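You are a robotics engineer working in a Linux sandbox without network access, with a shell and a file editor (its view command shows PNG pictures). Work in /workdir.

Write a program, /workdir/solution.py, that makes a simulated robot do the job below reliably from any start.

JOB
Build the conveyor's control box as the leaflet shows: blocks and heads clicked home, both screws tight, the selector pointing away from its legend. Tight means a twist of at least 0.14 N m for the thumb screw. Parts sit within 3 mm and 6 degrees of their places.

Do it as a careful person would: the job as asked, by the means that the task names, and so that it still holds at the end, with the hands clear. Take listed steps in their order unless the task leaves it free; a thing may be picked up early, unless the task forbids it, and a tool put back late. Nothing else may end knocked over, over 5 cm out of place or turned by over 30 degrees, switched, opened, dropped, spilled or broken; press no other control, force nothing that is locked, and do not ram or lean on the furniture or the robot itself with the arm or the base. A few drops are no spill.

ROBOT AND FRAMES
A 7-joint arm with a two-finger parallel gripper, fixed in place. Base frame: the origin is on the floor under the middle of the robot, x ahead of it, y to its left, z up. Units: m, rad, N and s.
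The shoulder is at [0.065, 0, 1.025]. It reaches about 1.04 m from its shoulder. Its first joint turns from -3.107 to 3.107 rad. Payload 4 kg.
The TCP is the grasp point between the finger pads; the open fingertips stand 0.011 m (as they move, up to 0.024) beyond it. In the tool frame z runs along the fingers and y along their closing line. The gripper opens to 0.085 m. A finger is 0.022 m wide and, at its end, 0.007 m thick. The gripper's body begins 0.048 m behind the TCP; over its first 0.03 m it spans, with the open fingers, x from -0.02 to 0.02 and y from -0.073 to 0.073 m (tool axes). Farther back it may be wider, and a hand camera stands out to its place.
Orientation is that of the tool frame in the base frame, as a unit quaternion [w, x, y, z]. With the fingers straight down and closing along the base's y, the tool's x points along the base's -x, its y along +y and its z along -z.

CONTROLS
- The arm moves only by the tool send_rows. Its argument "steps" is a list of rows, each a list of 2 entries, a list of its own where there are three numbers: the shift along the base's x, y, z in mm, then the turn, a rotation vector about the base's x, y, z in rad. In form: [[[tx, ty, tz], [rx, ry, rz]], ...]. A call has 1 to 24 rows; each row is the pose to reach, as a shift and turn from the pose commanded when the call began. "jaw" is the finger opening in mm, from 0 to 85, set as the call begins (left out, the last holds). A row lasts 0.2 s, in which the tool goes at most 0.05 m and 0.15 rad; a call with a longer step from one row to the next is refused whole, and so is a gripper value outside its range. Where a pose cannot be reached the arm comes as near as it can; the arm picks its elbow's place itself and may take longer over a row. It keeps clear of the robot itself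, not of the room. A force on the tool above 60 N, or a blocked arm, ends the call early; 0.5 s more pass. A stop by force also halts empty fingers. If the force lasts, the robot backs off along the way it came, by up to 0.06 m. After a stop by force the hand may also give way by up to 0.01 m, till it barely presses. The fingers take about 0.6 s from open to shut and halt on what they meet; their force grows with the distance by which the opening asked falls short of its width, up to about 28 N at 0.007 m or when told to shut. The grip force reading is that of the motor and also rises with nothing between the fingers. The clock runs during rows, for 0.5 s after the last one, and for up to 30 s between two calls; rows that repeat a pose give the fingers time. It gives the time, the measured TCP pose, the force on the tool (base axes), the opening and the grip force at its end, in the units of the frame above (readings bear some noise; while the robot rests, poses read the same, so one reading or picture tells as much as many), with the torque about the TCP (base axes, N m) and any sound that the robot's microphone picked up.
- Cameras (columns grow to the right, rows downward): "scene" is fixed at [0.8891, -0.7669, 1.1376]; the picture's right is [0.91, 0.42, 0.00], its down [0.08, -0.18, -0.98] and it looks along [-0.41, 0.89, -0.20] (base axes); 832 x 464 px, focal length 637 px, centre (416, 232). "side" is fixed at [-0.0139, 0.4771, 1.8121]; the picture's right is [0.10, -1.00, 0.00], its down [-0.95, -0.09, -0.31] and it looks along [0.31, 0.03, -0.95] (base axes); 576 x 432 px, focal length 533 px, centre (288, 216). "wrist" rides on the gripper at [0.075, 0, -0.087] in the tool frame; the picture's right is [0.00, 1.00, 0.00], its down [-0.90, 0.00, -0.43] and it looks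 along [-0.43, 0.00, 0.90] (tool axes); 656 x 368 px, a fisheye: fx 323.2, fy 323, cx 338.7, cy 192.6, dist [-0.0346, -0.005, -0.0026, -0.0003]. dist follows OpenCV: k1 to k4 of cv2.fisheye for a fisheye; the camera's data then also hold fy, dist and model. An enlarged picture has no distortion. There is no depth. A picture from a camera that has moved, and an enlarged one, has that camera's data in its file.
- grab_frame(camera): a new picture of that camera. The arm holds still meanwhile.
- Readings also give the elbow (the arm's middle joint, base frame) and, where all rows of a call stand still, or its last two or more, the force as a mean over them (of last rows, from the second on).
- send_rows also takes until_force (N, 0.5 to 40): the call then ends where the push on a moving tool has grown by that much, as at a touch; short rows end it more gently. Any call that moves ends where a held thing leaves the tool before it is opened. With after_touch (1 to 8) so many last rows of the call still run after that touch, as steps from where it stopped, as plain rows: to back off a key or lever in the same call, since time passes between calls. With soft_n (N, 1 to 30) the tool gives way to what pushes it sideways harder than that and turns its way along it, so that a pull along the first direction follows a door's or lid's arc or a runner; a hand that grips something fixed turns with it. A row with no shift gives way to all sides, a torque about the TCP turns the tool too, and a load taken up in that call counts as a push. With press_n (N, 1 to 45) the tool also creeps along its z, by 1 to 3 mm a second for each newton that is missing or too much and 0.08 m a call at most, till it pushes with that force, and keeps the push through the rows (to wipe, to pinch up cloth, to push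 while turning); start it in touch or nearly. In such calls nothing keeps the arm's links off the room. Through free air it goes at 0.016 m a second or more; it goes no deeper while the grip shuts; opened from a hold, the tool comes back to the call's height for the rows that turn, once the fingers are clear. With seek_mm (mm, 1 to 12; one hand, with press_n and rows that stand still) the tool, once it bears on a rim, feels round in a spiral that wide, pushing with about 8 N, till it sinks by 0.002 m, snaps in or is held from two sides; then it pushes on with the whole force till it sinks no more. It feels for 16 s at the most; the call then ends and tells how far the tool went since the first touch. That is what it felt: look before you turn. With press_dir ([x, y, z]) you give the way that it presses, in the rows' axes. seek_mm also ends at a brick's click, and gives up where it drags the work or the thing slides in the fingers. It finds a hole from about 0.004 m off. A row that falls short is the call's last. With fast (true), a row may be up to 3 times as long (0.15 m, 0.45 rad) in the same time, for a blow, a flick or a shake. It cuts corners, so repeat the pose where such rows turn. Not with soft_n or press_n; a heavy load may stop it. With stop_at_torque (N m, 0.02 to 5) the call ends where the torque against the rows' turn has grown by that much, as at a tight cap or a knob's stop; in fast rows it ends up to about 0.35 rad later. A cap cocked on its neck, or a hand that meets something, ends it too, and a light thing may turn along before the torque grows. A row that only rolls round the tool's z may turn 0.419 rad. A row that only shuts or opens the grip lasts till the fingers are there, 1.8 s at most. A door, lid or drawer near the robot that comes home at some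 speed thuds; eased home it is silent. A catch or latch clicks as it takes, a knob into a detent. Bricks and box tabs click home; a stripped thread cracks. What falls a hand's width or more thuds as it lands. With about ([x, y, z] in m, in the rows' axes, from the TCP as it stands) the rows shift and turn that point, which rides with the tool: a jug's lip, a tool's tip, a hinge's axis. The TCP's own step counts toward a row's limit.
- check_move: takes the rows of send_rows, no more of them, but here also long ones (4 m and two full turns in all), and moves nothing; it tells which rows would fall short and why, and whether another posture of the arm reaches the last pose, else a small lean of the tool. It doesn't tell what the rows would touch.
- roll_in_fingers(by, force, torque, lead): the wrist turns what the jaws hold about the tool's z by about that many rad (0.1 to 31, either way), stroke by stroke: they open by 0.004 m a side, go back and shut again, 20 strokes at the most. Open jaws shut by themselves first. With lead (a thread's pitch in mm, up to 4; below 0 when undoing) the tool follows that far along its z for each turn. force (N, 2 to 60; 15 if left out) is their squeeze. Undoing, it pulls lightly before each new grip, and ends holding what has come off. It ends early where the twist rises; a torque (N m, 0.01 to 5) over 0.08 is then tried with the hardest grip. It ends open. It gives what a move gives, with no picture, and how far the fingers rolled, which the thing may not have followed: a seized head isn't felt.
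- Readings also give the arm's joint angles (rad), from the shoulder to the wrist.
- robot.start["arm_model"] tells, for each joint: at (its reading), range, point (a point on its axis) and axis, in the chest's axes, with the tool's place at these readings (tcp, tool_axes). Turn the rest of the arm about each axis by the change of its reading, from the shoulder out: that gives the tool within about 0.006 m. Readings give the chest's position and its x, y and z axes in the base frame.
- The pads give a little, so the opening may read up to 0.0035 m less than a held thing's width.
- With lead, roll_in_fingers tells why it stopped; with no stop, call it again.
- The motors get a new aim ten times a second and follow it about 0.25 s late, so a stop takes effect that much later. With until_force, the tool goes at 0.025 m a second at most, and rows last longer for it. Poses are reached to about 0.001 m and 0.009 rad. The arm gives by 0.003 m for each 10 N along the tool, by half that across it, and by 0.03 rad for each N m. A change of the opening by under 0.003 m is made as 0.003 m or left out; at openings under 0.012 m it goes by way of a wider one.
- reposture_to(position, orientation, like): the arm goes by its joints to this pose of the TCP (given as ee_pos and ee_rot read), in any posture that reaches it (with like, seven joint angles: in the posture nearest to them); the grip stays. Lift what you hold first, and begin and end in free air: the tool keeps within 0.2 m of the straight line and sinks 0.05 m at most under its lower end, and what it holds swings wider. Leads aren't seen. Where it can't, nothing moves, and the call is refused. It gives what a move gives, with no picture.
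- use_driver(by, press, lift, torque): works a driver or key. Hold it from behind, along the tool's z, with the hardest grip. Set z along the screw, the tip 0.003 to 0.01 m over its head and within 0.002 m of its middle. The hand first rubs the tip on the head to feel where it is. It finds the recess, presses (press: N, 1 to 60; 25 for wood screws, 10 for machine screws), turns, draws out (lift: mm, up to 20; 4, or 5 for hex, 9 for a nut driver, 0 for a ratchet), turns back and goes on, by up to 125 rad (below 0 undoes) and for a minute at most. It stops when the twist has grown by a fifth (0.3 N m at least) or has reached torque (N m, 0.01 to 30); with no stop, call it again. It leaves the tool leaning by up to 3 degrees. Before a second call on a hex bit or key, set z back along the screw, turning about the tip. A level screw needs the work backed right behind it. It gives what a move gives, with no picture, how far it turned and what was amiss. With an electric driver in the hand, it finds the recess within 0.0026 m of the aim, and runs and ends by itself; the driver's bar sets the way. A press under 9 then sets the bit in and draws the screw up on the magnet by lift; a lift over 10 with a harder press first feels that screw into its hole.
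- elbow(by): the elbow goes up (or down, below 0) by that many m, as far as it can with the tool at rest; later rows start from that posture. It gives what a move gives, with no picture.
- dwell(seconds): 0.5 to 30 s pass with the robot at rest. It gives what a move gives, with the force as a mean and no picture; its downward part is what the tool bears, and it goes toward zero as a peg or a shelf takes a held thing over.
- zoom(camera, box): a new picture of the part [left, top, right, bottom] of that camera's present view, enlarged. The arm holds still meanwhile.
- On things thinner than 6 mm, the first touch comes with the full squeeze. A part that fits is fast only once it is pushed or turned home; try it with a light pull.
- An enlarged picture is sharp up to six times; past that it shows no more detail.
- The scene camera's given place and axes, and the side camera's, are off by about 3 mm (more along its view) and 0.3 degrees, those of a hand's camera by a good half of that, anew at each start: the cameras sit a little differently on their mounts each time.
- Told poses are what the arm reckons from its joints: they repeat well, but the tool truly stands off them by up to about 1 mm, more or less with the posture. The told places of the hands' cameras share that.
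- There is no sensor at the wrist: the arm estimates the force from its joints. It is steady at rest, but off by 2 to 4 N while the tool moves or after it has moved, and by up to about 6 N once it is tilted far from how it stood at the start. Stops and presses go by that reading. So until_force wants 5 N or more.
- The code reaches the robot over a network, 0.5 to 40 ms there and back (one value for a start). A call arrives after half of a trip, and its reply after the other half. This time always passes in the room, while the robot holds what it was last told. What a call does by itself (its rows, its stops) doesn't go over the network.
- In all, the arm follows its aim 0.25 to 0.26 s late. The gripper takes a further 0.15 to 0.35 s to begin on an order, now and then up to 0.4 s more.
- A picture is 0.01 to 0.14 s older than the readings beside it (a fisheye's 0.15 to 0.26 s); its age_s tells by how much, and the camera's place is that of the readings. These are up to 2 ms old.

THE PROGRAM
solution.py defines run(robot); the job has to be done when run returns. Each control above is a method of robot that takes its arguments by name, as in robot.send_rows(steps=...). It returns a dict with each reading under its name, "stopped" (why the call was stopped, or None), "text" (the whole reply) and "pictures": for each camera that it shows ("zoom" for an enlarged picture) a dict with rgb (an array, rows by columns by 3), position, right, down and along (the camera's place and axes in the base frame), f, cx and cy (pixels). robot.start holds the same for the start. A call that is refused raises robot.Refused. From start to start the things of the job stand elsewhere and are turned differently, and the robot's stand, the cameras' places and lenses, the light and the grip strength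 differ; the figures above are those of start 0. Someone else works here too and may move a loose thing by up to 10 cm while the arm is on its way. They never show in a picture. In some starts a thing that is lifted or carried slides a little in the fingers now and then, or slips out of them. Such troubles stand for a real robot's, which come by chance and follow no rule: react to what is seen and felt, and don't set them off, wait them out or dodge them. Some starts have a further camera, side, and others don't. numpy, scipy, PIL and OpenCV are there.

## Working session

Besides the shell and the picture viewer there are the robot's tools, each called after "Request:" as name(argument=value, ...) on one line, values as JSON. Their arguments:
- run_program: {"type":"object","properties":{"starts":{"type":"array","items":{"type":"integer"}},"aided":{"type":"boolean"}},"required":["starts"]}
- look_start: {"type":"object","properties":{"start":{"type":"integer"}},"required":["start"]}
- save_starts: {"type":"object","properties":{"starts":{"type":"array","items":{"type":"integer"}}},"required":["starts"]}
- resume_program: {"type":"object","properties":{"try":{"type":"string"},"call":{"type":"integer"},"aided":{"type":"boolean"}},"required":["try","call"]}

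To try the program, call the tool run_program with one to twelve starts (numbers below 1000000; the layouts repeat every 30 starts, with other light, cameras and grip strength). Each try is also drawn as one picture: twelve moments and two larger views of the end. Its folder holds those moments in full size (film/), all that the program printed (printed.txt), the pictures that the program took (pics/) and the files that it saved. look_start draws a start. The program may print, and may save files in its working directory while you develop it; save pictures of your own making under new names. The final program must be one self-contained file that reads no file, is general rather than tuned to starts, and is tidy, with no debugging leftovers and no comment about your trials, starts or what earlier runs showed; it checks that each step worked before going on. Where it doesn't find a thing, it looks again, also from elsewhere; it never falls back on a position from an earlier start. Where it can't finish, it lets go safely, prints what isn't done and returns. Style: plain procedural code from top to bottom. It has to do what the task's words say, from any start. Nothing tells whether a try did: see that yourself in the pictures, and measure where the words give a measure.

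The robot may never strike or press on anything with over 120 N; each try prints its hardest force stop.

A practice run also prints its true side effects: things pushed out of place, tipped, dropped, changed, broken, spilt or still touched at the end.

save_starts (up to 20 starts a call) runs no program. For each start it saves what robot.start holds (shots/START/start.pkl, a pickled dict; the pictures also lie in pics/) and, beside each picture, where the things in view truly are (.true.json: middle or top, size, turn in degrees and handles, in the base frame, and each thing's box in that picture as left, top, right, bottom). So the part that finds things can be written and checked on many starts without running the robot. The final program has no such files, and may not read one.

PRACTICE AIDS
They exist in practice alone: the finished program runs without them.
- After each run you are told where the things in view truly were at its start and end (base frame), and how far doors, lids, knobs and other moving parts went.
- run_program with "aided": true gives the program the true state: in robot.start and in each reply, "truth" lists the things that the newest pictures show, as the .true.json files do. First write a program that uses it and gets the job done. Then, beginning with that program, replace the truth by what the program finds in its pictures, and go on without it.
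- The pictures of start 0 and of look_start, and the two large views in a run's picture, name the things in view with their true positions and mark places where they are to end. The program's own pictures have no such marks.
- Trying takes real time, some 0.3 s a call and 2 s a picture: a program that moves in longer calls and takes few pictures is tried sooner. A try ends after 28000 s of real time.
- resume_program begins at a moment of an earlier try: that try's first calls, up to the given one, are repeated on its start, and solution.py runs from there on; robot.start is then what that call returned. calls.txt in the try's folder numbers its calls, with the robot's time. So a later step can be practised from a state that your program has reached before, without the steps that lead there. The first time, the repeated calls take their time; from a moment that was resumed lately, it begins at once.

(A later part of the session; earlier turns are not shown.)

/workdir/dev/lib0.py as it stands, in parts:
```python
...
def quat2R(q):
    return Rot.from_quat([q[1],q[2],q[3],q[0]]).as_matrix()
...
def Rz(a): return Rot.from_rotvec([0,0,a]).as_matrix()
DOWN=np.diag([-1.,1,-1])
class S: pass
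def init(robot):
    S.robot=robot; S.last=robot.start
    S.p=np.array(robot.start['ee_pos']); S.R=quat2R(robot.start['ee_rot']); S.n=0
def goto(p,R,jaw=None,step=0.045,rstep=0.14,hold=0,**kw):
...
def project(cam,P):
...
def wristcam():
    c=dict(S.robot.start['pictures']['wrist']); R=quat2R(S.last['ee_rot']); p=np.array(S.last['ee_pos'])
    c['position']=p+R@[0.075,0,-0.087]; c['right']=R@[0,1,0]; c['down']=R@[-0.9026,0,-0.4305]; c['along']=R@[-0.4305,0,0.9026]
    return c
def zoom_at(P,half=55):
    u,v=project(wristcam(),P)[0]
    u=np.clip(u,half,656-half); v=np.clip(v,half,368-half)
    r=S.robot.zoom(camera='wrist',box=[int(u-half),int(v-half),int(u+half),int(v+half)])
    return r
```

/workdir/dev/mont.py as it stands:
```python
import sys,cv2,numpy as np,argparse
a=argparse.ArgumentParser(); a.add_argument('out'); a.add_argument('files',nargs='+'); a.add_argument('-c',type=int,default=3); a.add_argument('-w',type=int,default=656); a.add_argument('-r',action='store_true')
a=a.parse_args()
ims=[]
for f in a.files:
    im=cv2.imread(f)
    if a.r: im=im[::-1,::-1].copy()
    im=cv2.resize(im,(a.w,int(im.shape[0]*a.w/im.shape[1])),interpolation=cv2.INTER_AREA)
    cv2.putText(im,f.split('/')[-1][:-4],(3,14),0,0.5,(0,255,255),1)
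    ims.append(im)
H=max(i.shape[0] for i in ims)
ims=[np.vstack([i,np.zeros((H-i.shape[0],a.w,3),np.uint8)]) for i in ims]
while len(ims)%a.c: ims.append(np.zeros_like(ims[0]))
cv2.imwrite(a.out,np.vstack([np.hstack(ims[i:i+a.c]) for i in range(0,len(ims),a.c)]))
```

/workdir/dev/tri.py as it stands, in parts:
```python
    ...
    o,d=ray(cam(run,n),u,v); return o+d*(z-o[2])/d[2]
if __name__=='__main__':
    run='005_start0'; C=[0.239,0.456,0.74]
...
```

```bash
cd /workdir; cat > dev/layouts.py <<'EOF'
import pickle,json,numpy as np,cv2
exec(open('dev/lib0.py').read())
def things(s):
    T={}
    for c in ['scene','wrist','side']:
        for t in json.load(open(f'shots/{s}/pics/000_{c}.true.json'))['things']: T[(t['name'],tuple(t['centre']))]=t
    return list(T.values())
if __name__=='__main__':
  ims=[]
  for s in range(30):
    d=pickle.load(open(f'shots/{s}/start.pkl','rb')); c=d['pictures']['side']
    n=320; xs=np.linspace(1.3,-0.5,n); ys=np.linspace(1.3,-0.5,n)
    X,Y=np.meshgrid(xs,ys,indexing='ij'); P=np.stack([X,Y,np.full_like(X,0.74)],-1).reshape(-1,3)
    uv=project(c,P).reshape(n,n,2).astype(np.float32)
    im=cv2.remap(c['rgb'][:,:,::-1].copy(),uv[...,0],uv[...,1],cv2.INTER_LINEAR)
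    o=int(1.3/1.8*n); cv2.circle(im,(o,o),4,(0,255,255),-1)
    cv2.putText(im,str(s),(3,20),0,0.7,(0,255,255),2); ims.append(im)
    T=things(s); C=np.array([t['centre'] for t in T]); r=np.hypot(C[:,0]-0.06,C[:,1]); b=np.degrees(np.arctan2(C[:,1],C[:,0]-0.06))
    print(s,'r %.2f %.2f  bearing %.0f %.0f'%(r.min(),r.max(),b.min(),b.max()),end=' | ')
  cv2.imwrite('pics/a.png',np.vstack([np.hstack(ims[i:i+6]) for i in range(0,30,6)]))
EOF
python3 dev/layouts.py
```

```text
0 r 0.43 0.84  bearing 13 96 | 1 r 0.29 0.81  bearing -47 60 | 2 r 0.29 0.63  bearing -36 59 | 3 r 0.37 0.82  bearing 14 93 | 4 r 0.44 0.86  bearing -34 48 | 5 r 0.42 0.84  bearing 8 99 | 6 r 0.40 0.74  bearing -0 94 | 7 r 0.41 0.85  bearing 2 85 | 8 r 0.25 0.74  bearing -28 57 | 9 r 0.30 0.83  bearing 8 103 | 10 r 0.40 0.83  bearing 13 94 | 11 r 0.39 0.72  bearing -2 89 | 12 r 0.43 0.79  bearing 10 95 | 13 r 0.29 0.68  bearing -38 49 | 14 r 0.39 0.87  bearing -24 44 | 15 r 0.38 0.75  bearing 11 97 | 16 r 0.40 0.86  bearing 16 93 | 17 r 0.38 0.78  bearing 11 95 | 18 r 0.35 0.85  bearing 3 99 | 19 r 0.35 0.80  bearing -1 94 | 20 r 0.36 0.73  bearing 8 93 | 21 r 0.31 0.72  bearing -45 63 | 22 r 0.30 0.66  bearing -48 52 | 23 r 0.31 0.75  bearing -51 53 | 24 r 0.33 0.80  bearing -18 53 | 25 r 0.41 0.81  bearing 4 93 | 26 r 0.40 0.76  bearing 15 94 | 27 r 0.38 0.77  bearing -47 59 | 28 r 0.36 0.70  bearing -2 96 | 29 r 0.33 0.69  bearing -1 93 | 
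```

View /workdir/pics/a.png

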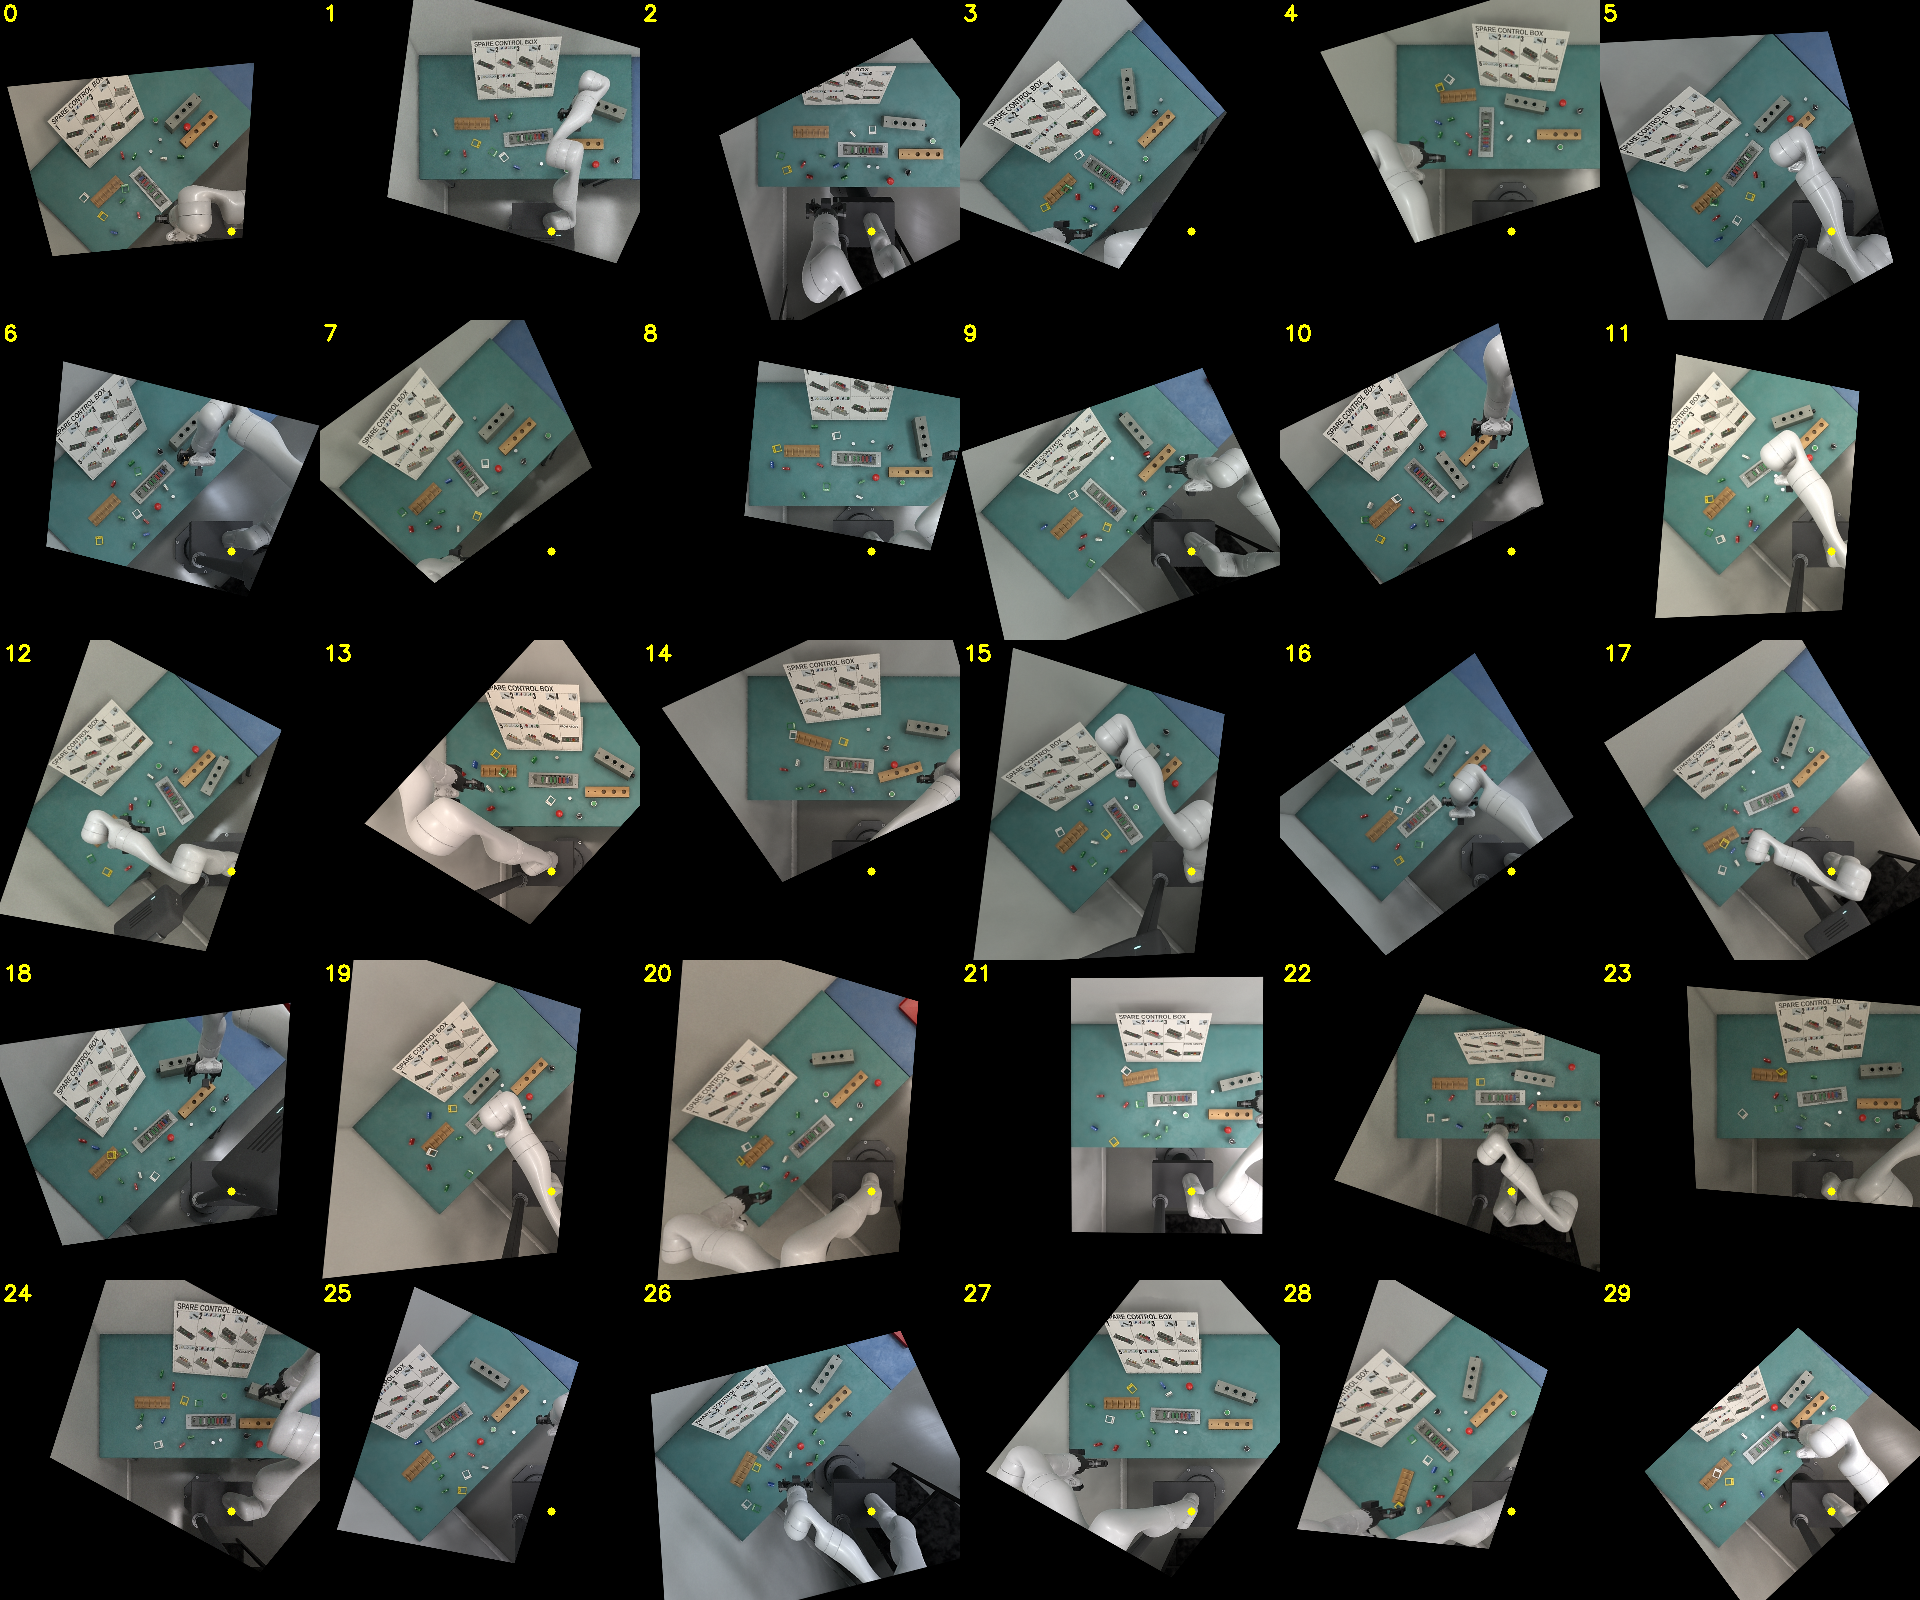

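```bash
cd /workdir; cat >> dev/lib0.py <<'EOF'
def campose(P,dist,yaw,pitch):
    R=Rz(np.radians(yaw))@Rot.from_rotvec([0,-np.radians(pitch),0]).as_matrix()@DOWN
    d=R@np.array([-np.sin(0.25),0,np.cos(0.25)])
    c=np.array(P)-d*dist
    return c-R@[0.075,0,-0.087],R
def look(P,dist,yaw,pitch,half=55,up=0.92):
    p,R=campose(P,dist,yaw,pitch)
    if np.linalg.norm(p-S.p)>0.08:
        goto([S.p[0],S.p[1],max(S.p[2],up)],S.R); goto([p[0],p[1],max(p[2],up)],R)
    r=goto(p,R,hold=2); 
    r=zoom_at(P,half); print(P, S.last['joint angles'], np.round((np.array(S.last['ee_pos'])-p)*1000,1))
def szoom(P,half=45):
    u,v=project(S.robot.start['pictures']['scene'],P)[0]
    S.robot.zoom(camera='scene',box=[int(u-half*1.5),int(v-half),int(u+half*1.5),int(v+half)])
def sync():
    S.p=np.array(S.last['ee_pos']); S.R=quat2R(S.last['ee_rot'])
EOF
cat dev/lib0.py > solution.py; cat >> solution.py <<'EOF'

def run(robot):
    init(robot)
    szoom([0.481,0.095,0.761]); szoom([0.57,0.265,0.761]); szoom([0.507,0.405,0.754]); szoom([0.7,0.23,0.77])
    R=Rz(np.radians(-65))@DOWN
    goto([0.35,0.2,0.95],R,hold=2); 
    for j in (85,40,12):
        goto([0.35,0.2,0.95],R,jaw=j,hold=6); szoom([0.35,0.2,1.01],70); print(S.last['finger_gap'])
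        robot.zoom(camera='wrist',box=[180,90,500,368])
    R=Rz(np.radians(-155))@DOWN
    goto([0.35,0.2,0.95],R,jaw=85,hold=2); szoom([0.35,0.2,1.01],70)
    R=Rz(np.radians(-135))@DOWN
    for j in (85,70,60,50,40,30,20,12,0):
        goto([0.38,0.2,0.775],R,jaw=j,hold=6); f0=S.last['ft_force']
        r=robot.send_rows(steps=[[[0,0,-2.0*(i+1)],[0,0,0]] for i in range(16)],until_force=6)
        r2=robot.dwell(seconds=0.5)
        print(j,r['finger_gap'],f0,r['ee_pos'],r['ft_force'],r2['ee_pos'],r2['ft_force'],r['stopped']); 
        if j==85: print(r['text'])
        S.last=r2; S.p=np.array(r2['ee_pos']); goto([0.38,0.2,0.775],R); print('  back',S.last['ee_pos']);S.p=np.array(S.last['ee_pos'])
    goto([0.38,0.2,0.85],R,jaw=85)
    C=np.array([0.657,0.274,0.79]); ax=np.array([np.cos(np.radians(-45)),np.sin(np.radians(-45)),0])
    for t in (-0.06,0.08):
        look(C+t*ax,0.19,-135,-14,half=100)
    look(C+0.1*ax,0.2,-225,20,half=100)
    look([0.481,0.095,0.761],0.17,-135,-14)
    look([0.55,0.24,0.761],0.3,-135,-14,half=150)
    look([0.55,0.24,0.761],0.3,-45,15,half=150)
    look([0.417,0.289,0.756],0.17,-90,25)
    look([0.417,0.289,0.756],0.17,-135,-14)
    look([0.23,0.71,0.75],0.25,-45,0,half=150)
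    look([0.23,0.71,0.75],0.25,45,15,half=150)
    look([0.088,0.726,0.742],0.17,50,-14)
    look([0.193,0.83,0.742],0.17,50,20)
EOF
```

```text
(no output)
```

Request:
run_program(starts=[0])

```text
start 0: the program ran to its end; ended at 120 s after 93 calls; force stops 0; side effects: none; picture: runs/006_start0/film.png
truly, at the start (base frame, m): control box base middle [0.239, 0.456, 0.771], turned 41.0 degrees; control box cover middle [0.657, 0.274, 0.769], turned -45.0 degrees; green legend plate middle [0.244, 0.599, 0.745], turned 100.0 degrees; white legend plate middle [0.193, 0.83, 0.742], turned 47.0 degrees; yellow legend plate middle [0.088, 0.726, 0.742], turned 143.0 degrees; green contact block middle [0.171, 0.615, 0.756], turned -136.0 degrees; lamp block middle [0.405, 0.385, 0.756], turned -6.0 degrees; green contact block middle [0.42, 0.548, 0.756], turned -117.0 degrees; green contact block middle [0.417, 0.289, 0.756], turned 173.0 degrees; red contact block middle [0.424, 0.614, 0.756], turned 107.0 degrees; red contact block middle [0.091, 0.523, 0.756], turned -76.0 degrees; terminal block middle [-0.005, 0.659, 0.754], turned 165.0 degrees; thumb screw middle [0.507, 0.405, 0.754], turned -68.0 degrees; thumb screw middle [0.443, 0.456, 0.754], turned 73.0 degrees; green button head middle [0.618, 0.43, 0.754], turned 82.0 degrees; selector head middle [0.481, 0.095, 0.761], turned -77.0 degrees
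truly, at the end (base frame, m): control box base middle [0.239, 0.456, 0.771], turned 41.0 degrees; control box cover middle [0.657, 0.274, 0.769], turned -45.0 degrees; green legend plate middle [0.244, 0.599, 0.745], turned 100.0 degrees; white legend plate middle [0.193, 0.83, 0.742], turned 47.0 degrees; yellow legend plate middle [0.088, 0.726, 0.742], turned 143.0 degrees; green contact block middle [0.171, 0.615, 0.756], turned -136.0 degrees; lamp block middle [0.405, 0.385, 0.756], turned -6.0 degrees; green contact block middle [0.42, 0.548, 0.756], turned -117.0 degrees; green contact block middle [0.417, 0.289, 0.756], turned 173.0 degrees; red contact block middle [0.424, 0.614, 0.756], turned 107.0 degrees; red contact block middle [0.091, 0.523, 0.756], turned -76.0 degrees; terminal block middle [-0.005, 0.659, 0.754], turned 165.0 degrees; thumb screw middle [0.507, 0.405, 0.754], turned -68.0 degrees; thumb screw middle [0.443, 0.456, 0.754], turned 73.0 degrees; green button head middle [0.618, 0.43, 0.754], turned 82.0 degrees; selector head middle [0.481, 0.095, 0.761], turned -77.0 degrees
08, 0.2004, 0.7626] [0.1, 0.4, -0.6] stopped in row 8: the force on the tool changed by as much as was asked; the commanded pose now lies on the row's line, as far along as the tool got
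  back [0.3793, 0.1992, 0.7751]
30 0.03 [0.1, -0.2, -2.0] [0.3806, 0.2005, 0.7636] [0.5, -0.1, 0.1] [0.3806, 0.2004, 0.7636] [0.5, -0.2, -0.1] stopped in row 8: the force on the tool changed by as much as was asked; the commanded pose now lies on the row's line, as far along as the tool got
  back [0.3798, 0.1999, 0.7754]
20 0.0205 [-0.1, 0.5, -1.1] [0.38, 0.2001, 0.7643] [0.2, 0.5, 1.1] [0.38, 0.2, 0.7643] [0.3, 0.6, 0.7] stopped in row 7: the force on the tool changed by as much as was asked; the commanded pose now lies on the row's line, as far along as the tool got
  back [0.3803, 0.1998, 0.7746]
12 0.0124 [0.4, 0.3, -1.1] [0.3797, 0.2, 0.7646] [0.3, -0.4, 0.0] [0.3797, 0.2, 0.7646] [0.3, -0.5, -0.4] stopped in row 7: the force on the tool changed by as much as was asked; the commanded pose now lies on the row's line, as far along as the tool got
  back [0.3802, 0.2001, 0.775]
0 0.0 [0.5, 0.9, -1.8] [0.3804, 0.2001, 0.764] [-0.1, 0.7, 1.5] [0.3803, 0.2002, 0.764] [-0.3, 0.6, 1.2] stopped in row 7: the force on the tool changed by as much as was asked; the commanded pose now lies on the row's line, as far along as the tool got
  back [0.3798, 0.1998, 0.7753]
[0.61457359 0.31642641 0.79      ] [0.719, 0.689, 0.445, 1.524, -0.52, 0.81, 0.723] [-0.1 -0.1 -0.3]
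[0.71356854 0.21743146 0.79      ] [0.447, 0.813, 0.442, 1.267, -0.562, 0.974, 0.913] [-0.6 -0.6 -0.1]
[0.72771068 0.20328932 0.79      ] [0.213, 1.314, 0.651, 0.04, -0.833, 1.899, -0.564] [-18.4  -3.9  -7.6]
[0.481, 0.095, 0.761] [-0.265, 0.461, -0.201, 2.342, -1.11, 0.239, 2.419] [-18.9  -4.6  -7. ]
[0.55, 0.24, 0.761] [0.379, 0.297, 0.087, 1.918, -0.375, 0.623, 1.223] [-18.7  -3.6  -6.9]
[0.55, 0.24, 0.761] [0.571, 0.557, -0.096, 1.422, 0.188, 1.164, 2.091] [-18.3  -4.3  -6.9]
[0.417, 0.289, 0.756] [0.899, 0.723, 0.106, 1.588, 0.143, 1.066, 1.138] [-18.6  -4.4  -7.3]
[0.417, 0.289, 0.756] [0.475, 0.464, -0.201, 2.382, -0.302, -0.077, 0.92] [-19.1  -4.   -7. ]
[0.23, 0.71, 0.75] [1.239, 1.147, -0.265, 0.424, 0.113, 1.518, 1.48] [-19.1  -4.5  -6.6]
[0.23, 0.71, 0.75] [1.314, 1.047, -0.363, 0.67, 0.412, 1.379, 2.836] [-19.   -4.3  -6.3]
[0.088, 0.726, 0.742] [1.36, 1.253, -0.297, 0.489, 0.309, 1.412, 2.902] [ 52.3 -63.6  -7.2]
[0.193, 0.83, 0.742] [1.426, 1.068, -0.082, 1.026, 0.714, 0.642, 2.464] [ 52.4 -63.8  -7.8]
```

```bash
cd /workdir; head -32 runs/006_start0/printed.txt | cut -c1-200; F=($(ls runs/006_start0/pics/*zoom.png)); echo ${#F[@]}; python3 dev/mont.py pics/a.png ${F[@]:0:4} ${F[4]} ${F[6]} ${F[8]} ${F[10]} -c 4 -w 500;  python3 dev/mont.py pics/b.png ${F[5]} ${F[7]} ${F[9]} ${F[@]:11:12} -c 5 -w 400
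```

```text
0.0853
0.04
0.0119
85 0.0853 [0.4, -0.6, -0.8] [0.3798, 0.2001, 0.7511] [-0.4, -0.2, 0.6] [0.3799, 0.2, 0.7512] [-0.2, -0.4, 0.3] stopped in row 15: the force on the tool changed by as much as was asked; the commanded p
clock: 19.2
ee_pos: [0.3798, 0.2001, 0.7511]
ee_rot: [-0.001, 0.924, 0.383, 0.0]
ft_force: [-0.4, -0.2, 0.6]
wrist_torque: [-0.01, 0.03, -0.08]
finger_gap: 0.0853
grasp_force: 0.8
joint angles: [0.826, 0.696, 0.38, 2.107, -0.597, 0.443, 0.808]
elbow: [0.2482, 0.1961, 1.346]
joints allow a turn about the tool's z of: [4.538, -4.014]
chest position: [-0.0, -0.0, 1.0247]
chest axes: [[1.0, 0.0, 0.0], [0.0, 1.0, 0.0], [0.0, 0.0, 1.0]]
stopped in row 15: the force on the tool changed by as much as was asked; the commanded pose now lies on the row's line, as far along as the tool got
  back [0.3802, 0.1994, 0.7754]
70 0.0705 [0.3, -1.1, -1.8] [0.3802, 0.2004, 0.7562] [0.8, -0.7, 0.4] [0.3802, 0.2006, 0.7562] [0.7, -0.6, 0.0] stopped in row 11: the force on the tool changed by as much as was asked; the commanded 
  back [0.3791, 0.2, 0.7752]
60 0.0605 [0.1, 0.5, -1.4] [0.3808, 0.2001, 0.7589] [0.4, -1.0, 0.8] [0.3808, 0.2002, 0.759] [0.3, -0.9, 0.6] stopped in row 10: the force on the tool changed by as much as was asked; the commanded po
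  back [0.3792, 0.1994, 0.7748]
50 0.0505 [-0.1, 0.2, -2.5] [0.3806, 0.2005, 0.7611] [0.3, -0.5, -1.0] [0.3806, 0.2006, 0.7611] [0.3, -0.6, -1.1] stopped in row 9: the force on the tool changed by as much as was asked; the commanded
  back [0.3793, 0.2, 0.7753]
40 0.0405 [-0.3, -0.3, -1.7] [0.3808, 0.2004, 0.7626] [0.0, 0.3, -0.4] [0.3808, 0.2004, 0.7626] [0.1, 0.4, -0.6] stopped in row 8: the force on the tool changed by as much as was asked; the commanded 
  back [0.3793, 0.1992, 0.7751]
30 0.03 [0.1, -0.2, -2.0] [0.3806, 0.2005, 0.7636] [0.5, -0.1, 0.1] [0.3806, 0.2004, 0.7636] [0.5, -0.2, -0.1] stopped in row 8: the force on the tool changed by as much as was asked; the commanded po
  back [0.3798, 0.1999, 0.7754]
20 0.0205 [-0.1, 0.5, -1.1] [0.38, 0.2001, 0.7643] [0.2, 0.5, 1.1] [0.38, 0.2, 0.7643] [0.3, 0.6, 0.7] stopped in row 7: the force on the tool changed by as much as was asked; the commanded pose now l
  back [0.3803, 0.1998, 0.7746]
12 0.0124 [0.4, 0.3, -1.1] [0.3797, 0.2, 0.7646] [0.3, -0.4, 0.0] [0.3797, 0.2, 0.7646] [0.3, -0.5, -0.4] stopped in row 7: the force on the tool changed by as much as was asked; the commanded pose no
  back [0.3802, 0.2001, 0.775]
23
```

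View /workdir/pics/a.png

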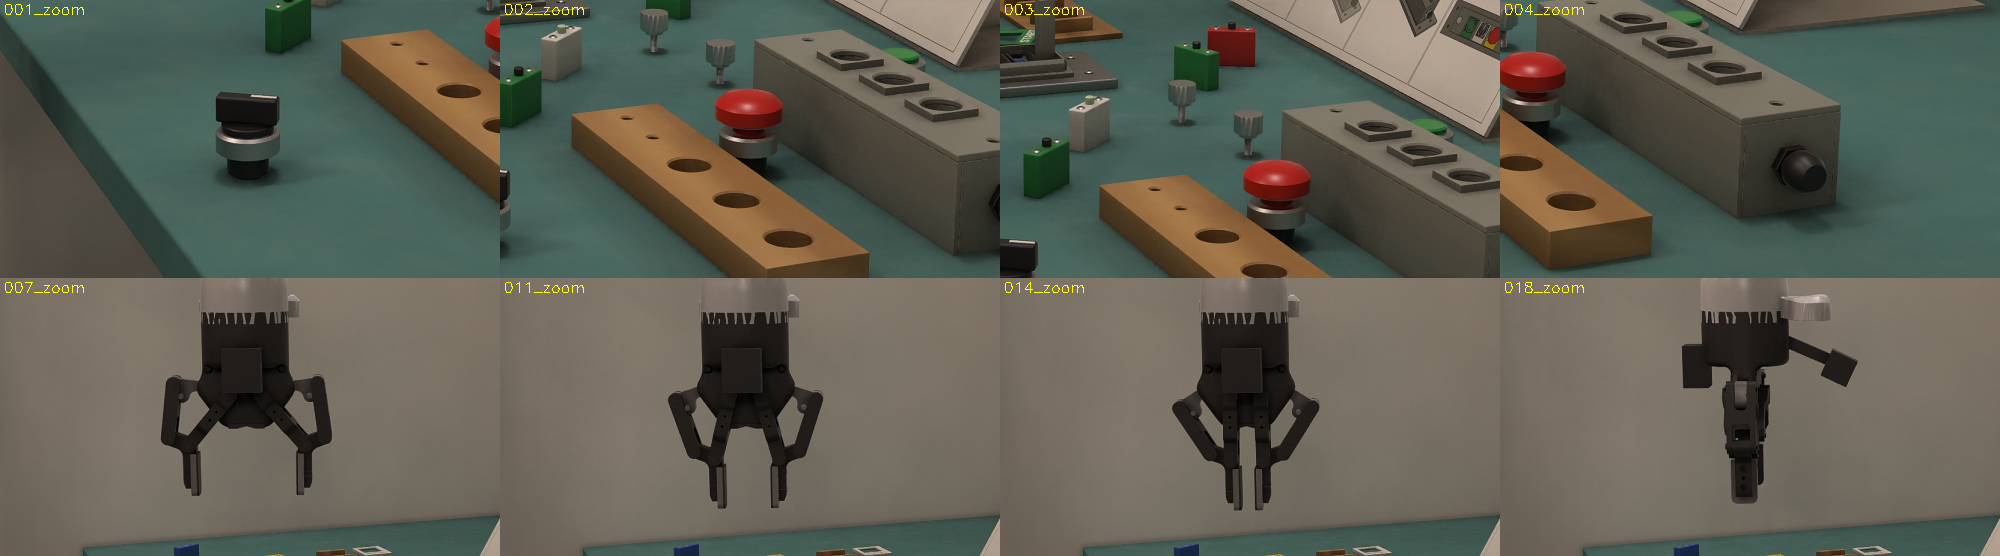

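View /workdir/pics/b.png

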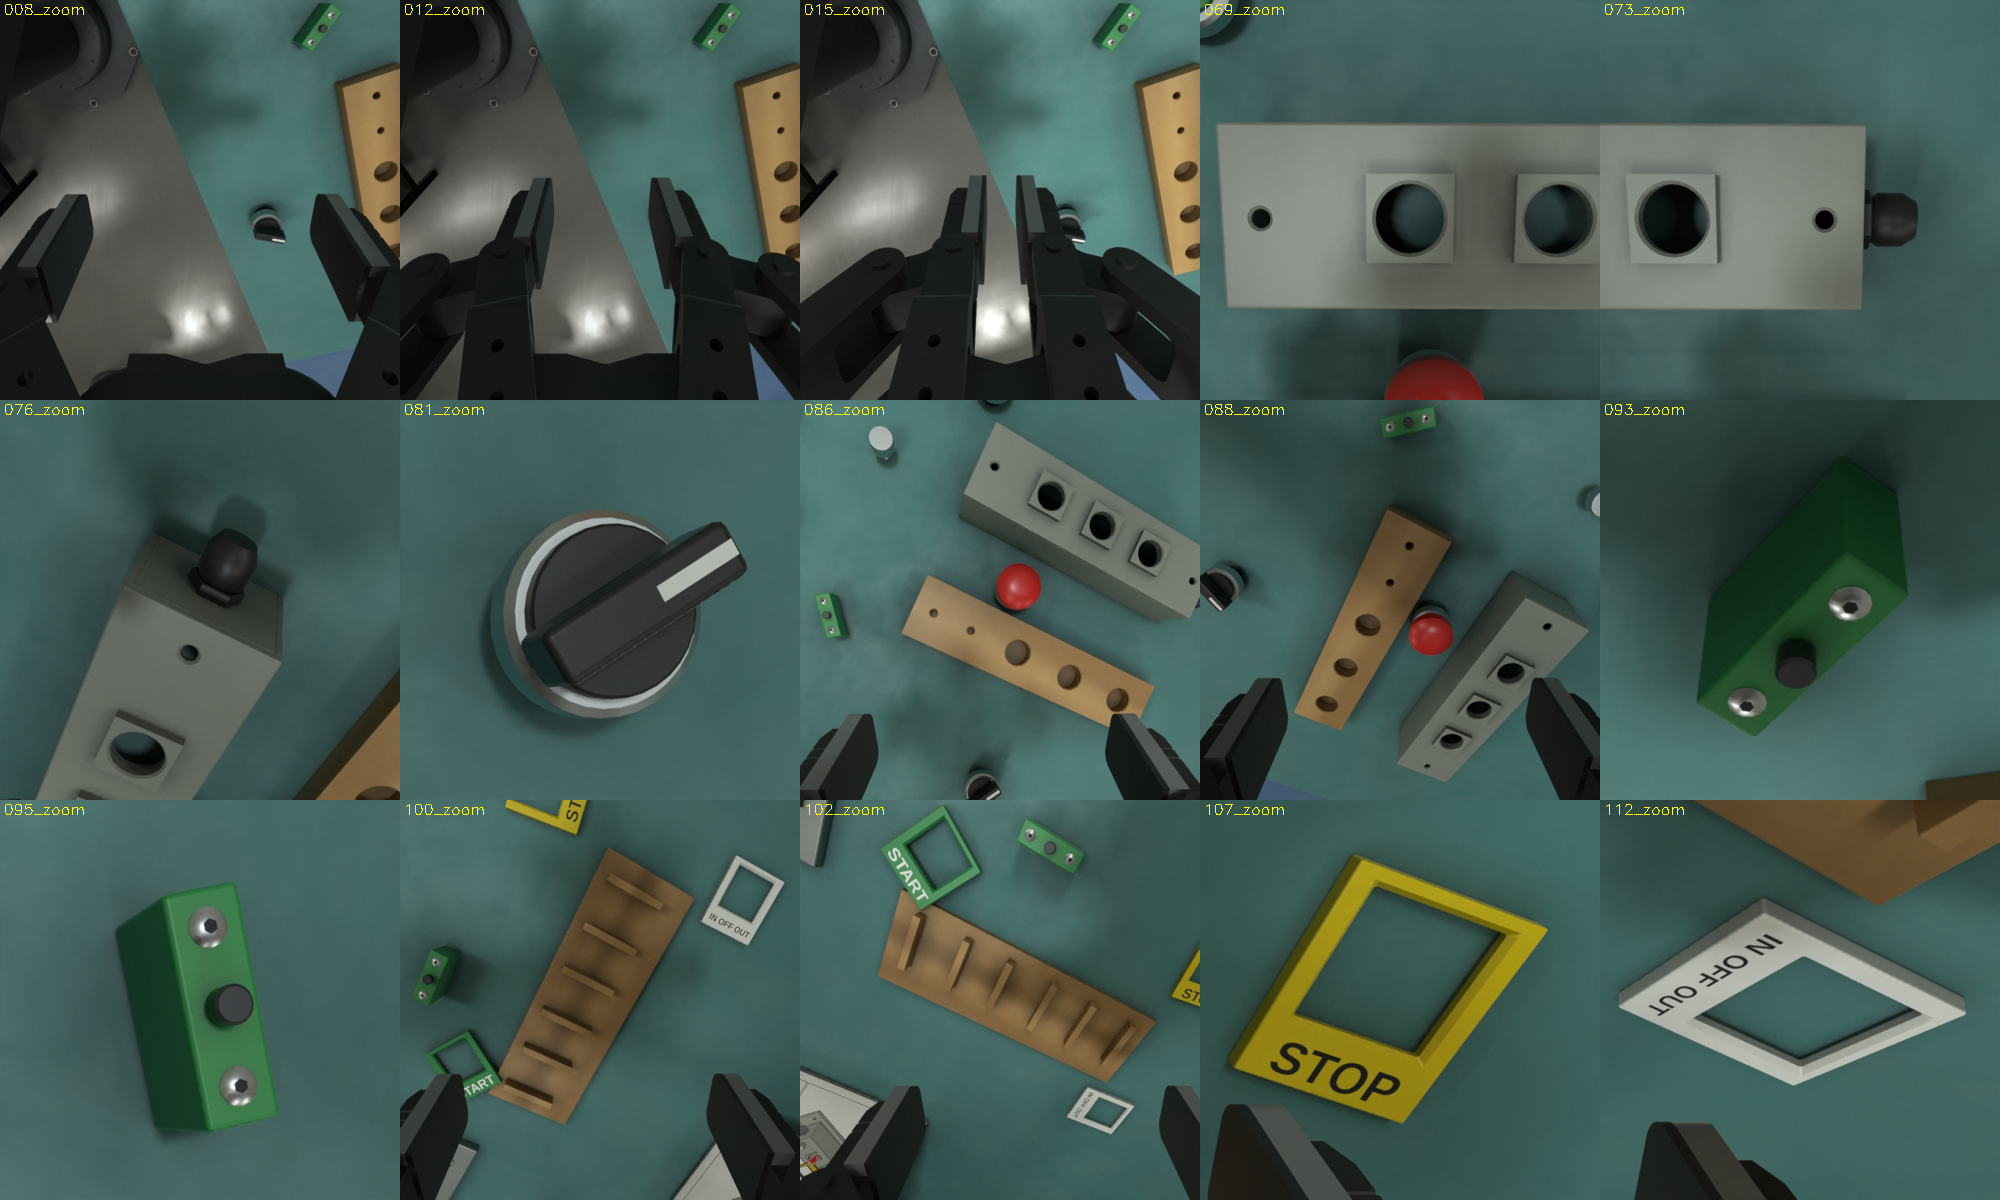

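```bash
cd /workdir
python3 -c "
import pickle,numpy as np,cv2
np.set_printoptions(precision=4,suppress=True,linewidth=200)
for s in range(0,30):
    d=pickle.load(open(f'shots/{s}/start.pkl','rb')); c=d['pictures']['wrist']
    A=np.array(d['arm_model']['tool_axes']); 
    if s<4: print(A@(c['position']-d['ee_pos']),A@c['along'],A@c['right'],c['cx'],c['cy'],c['dist'])
    out=[]
    for k in ['wrist','scene']:
        im=d['pictures'][k]['rgb']; h=cv2.cvtColor(im,cv2.COLOR_RGB2HSV_FULL).astype(float)
        m=(h[...,0]*360/256>140)&(h[...,0]*360/256<205)&(h[...,1]>50)&(h[...,2]>40)
        med=np.median(im[m],0); out.append((med,np.percentile(h[...,0][m]*360/256,[5,95]).round(),np.percentile(h[...,1][m]/255,[5,95]).round(2)))
    if s%2==0: print(s,*out[0],'|',*out[1])
"
```

```text
[ 0.0754  0.0007 -0.0882] [-0.4309  0.0004  0.9024] [ 0.0003  1.     -0.0003] 338.7 192.6 [-0.0346 -0.005  -0.0026 -0.0003]
0 [101. 155. 149.] [169. 176.] [0.3  0.38] | [71. 99. 91.] [158. 169.] [0.25 0.33]
[ 0.0749  0.0008 -0.0879] [-0.4295 -0.001   0.9031] [0.0005 1.     0.0015] 338.7 192.6 [-0.0346 -0.005  -0.0026 -0.0003]
[ 0.0748 -0.0005 -0.0877] [-0.431  -0.0004  0.9023] [0.0005 1.     0.0007] 338.7 192.6 [-0.0346 -0.005  -0.0026 -0.0003]
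2 [ 81. 135. 145.] [187. 194.] [0.25 0.47] | [ 75. 116. 116.] [176. 183.] [0.31 0.41]
[ 0.0748  0.0007 -0.088 ] [-0.4304 -0.0006  0.9027] [-0.0002  1.      0.0006] 338.7 192.6 [-0.0346 -0.005  -0.0026 -0.0003]
4 [ 85. 127. 124.] [172. 177.] [0.28 0.37] | [ 69. 106. 104.] [172. 179.] [0.3  0.38]
6 [105. 160. 161.] [179. 186.] [0.3  0.39] | [ 76. 118. 120.] [180. 190.] [0.32 0.46]
8 [101. 166. 169.] [179. 186.] [0.26 0.44] | [ 95. 146. 142.] [173. 181.] [0.31 0.38]
10 [111. 160. 155.] [170. 176.] [0.25 0.35] | [ 73. 112. 108.] [170. 176.] [0.31 0.39]
12 [ 93. 135. 125.] [159. 167.] [0.26 0.35] | [ 79. 121. 113.] [162. 172.] [0.29 0.38]
14 [100. 148. 144.] [172. 179.] [0.28 0.36] | [ 82. 125. 119.] [169. 174.] [0.3  0.36]
16 [102. 150. 146.] [172. 179.] [0.27 0.36] | [ 69. 105. 102.] [172. 177.] [0.3  0.38]
18 [106. 156. 146.] [165. 170.] [0.26 0.36] | [ 75. 118. 118.] [177. 187.] [0.32 0.44]
20 [ 84. 120. 113.] [162. 172.] [0.24 0.34] | [ 82. 118. 111.] [162. 170.] [0.26 0.33]
22 [ 79. 116. 107.] [160. 169.] [0.27 0.36] | [ 68. 101.  93.] [160. 170.] [0.28 0.36]
24 [ 79. 111. 104.] [160. 169.] [0.24 0.33] | [61. 90. 84.] [162. 170.] [0.27 0.35]
26 [103. 155. 159.] [181. 188.] [0.3 0.4] | [ 74. 114. 114.] [179. 184.] [0.31 0.4 ]
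28 [116. 171. 170.] [176. 181.] [0.27 0.36] | [ 87. 130. 127.] [173. 180.] [0.29 0.38]
```

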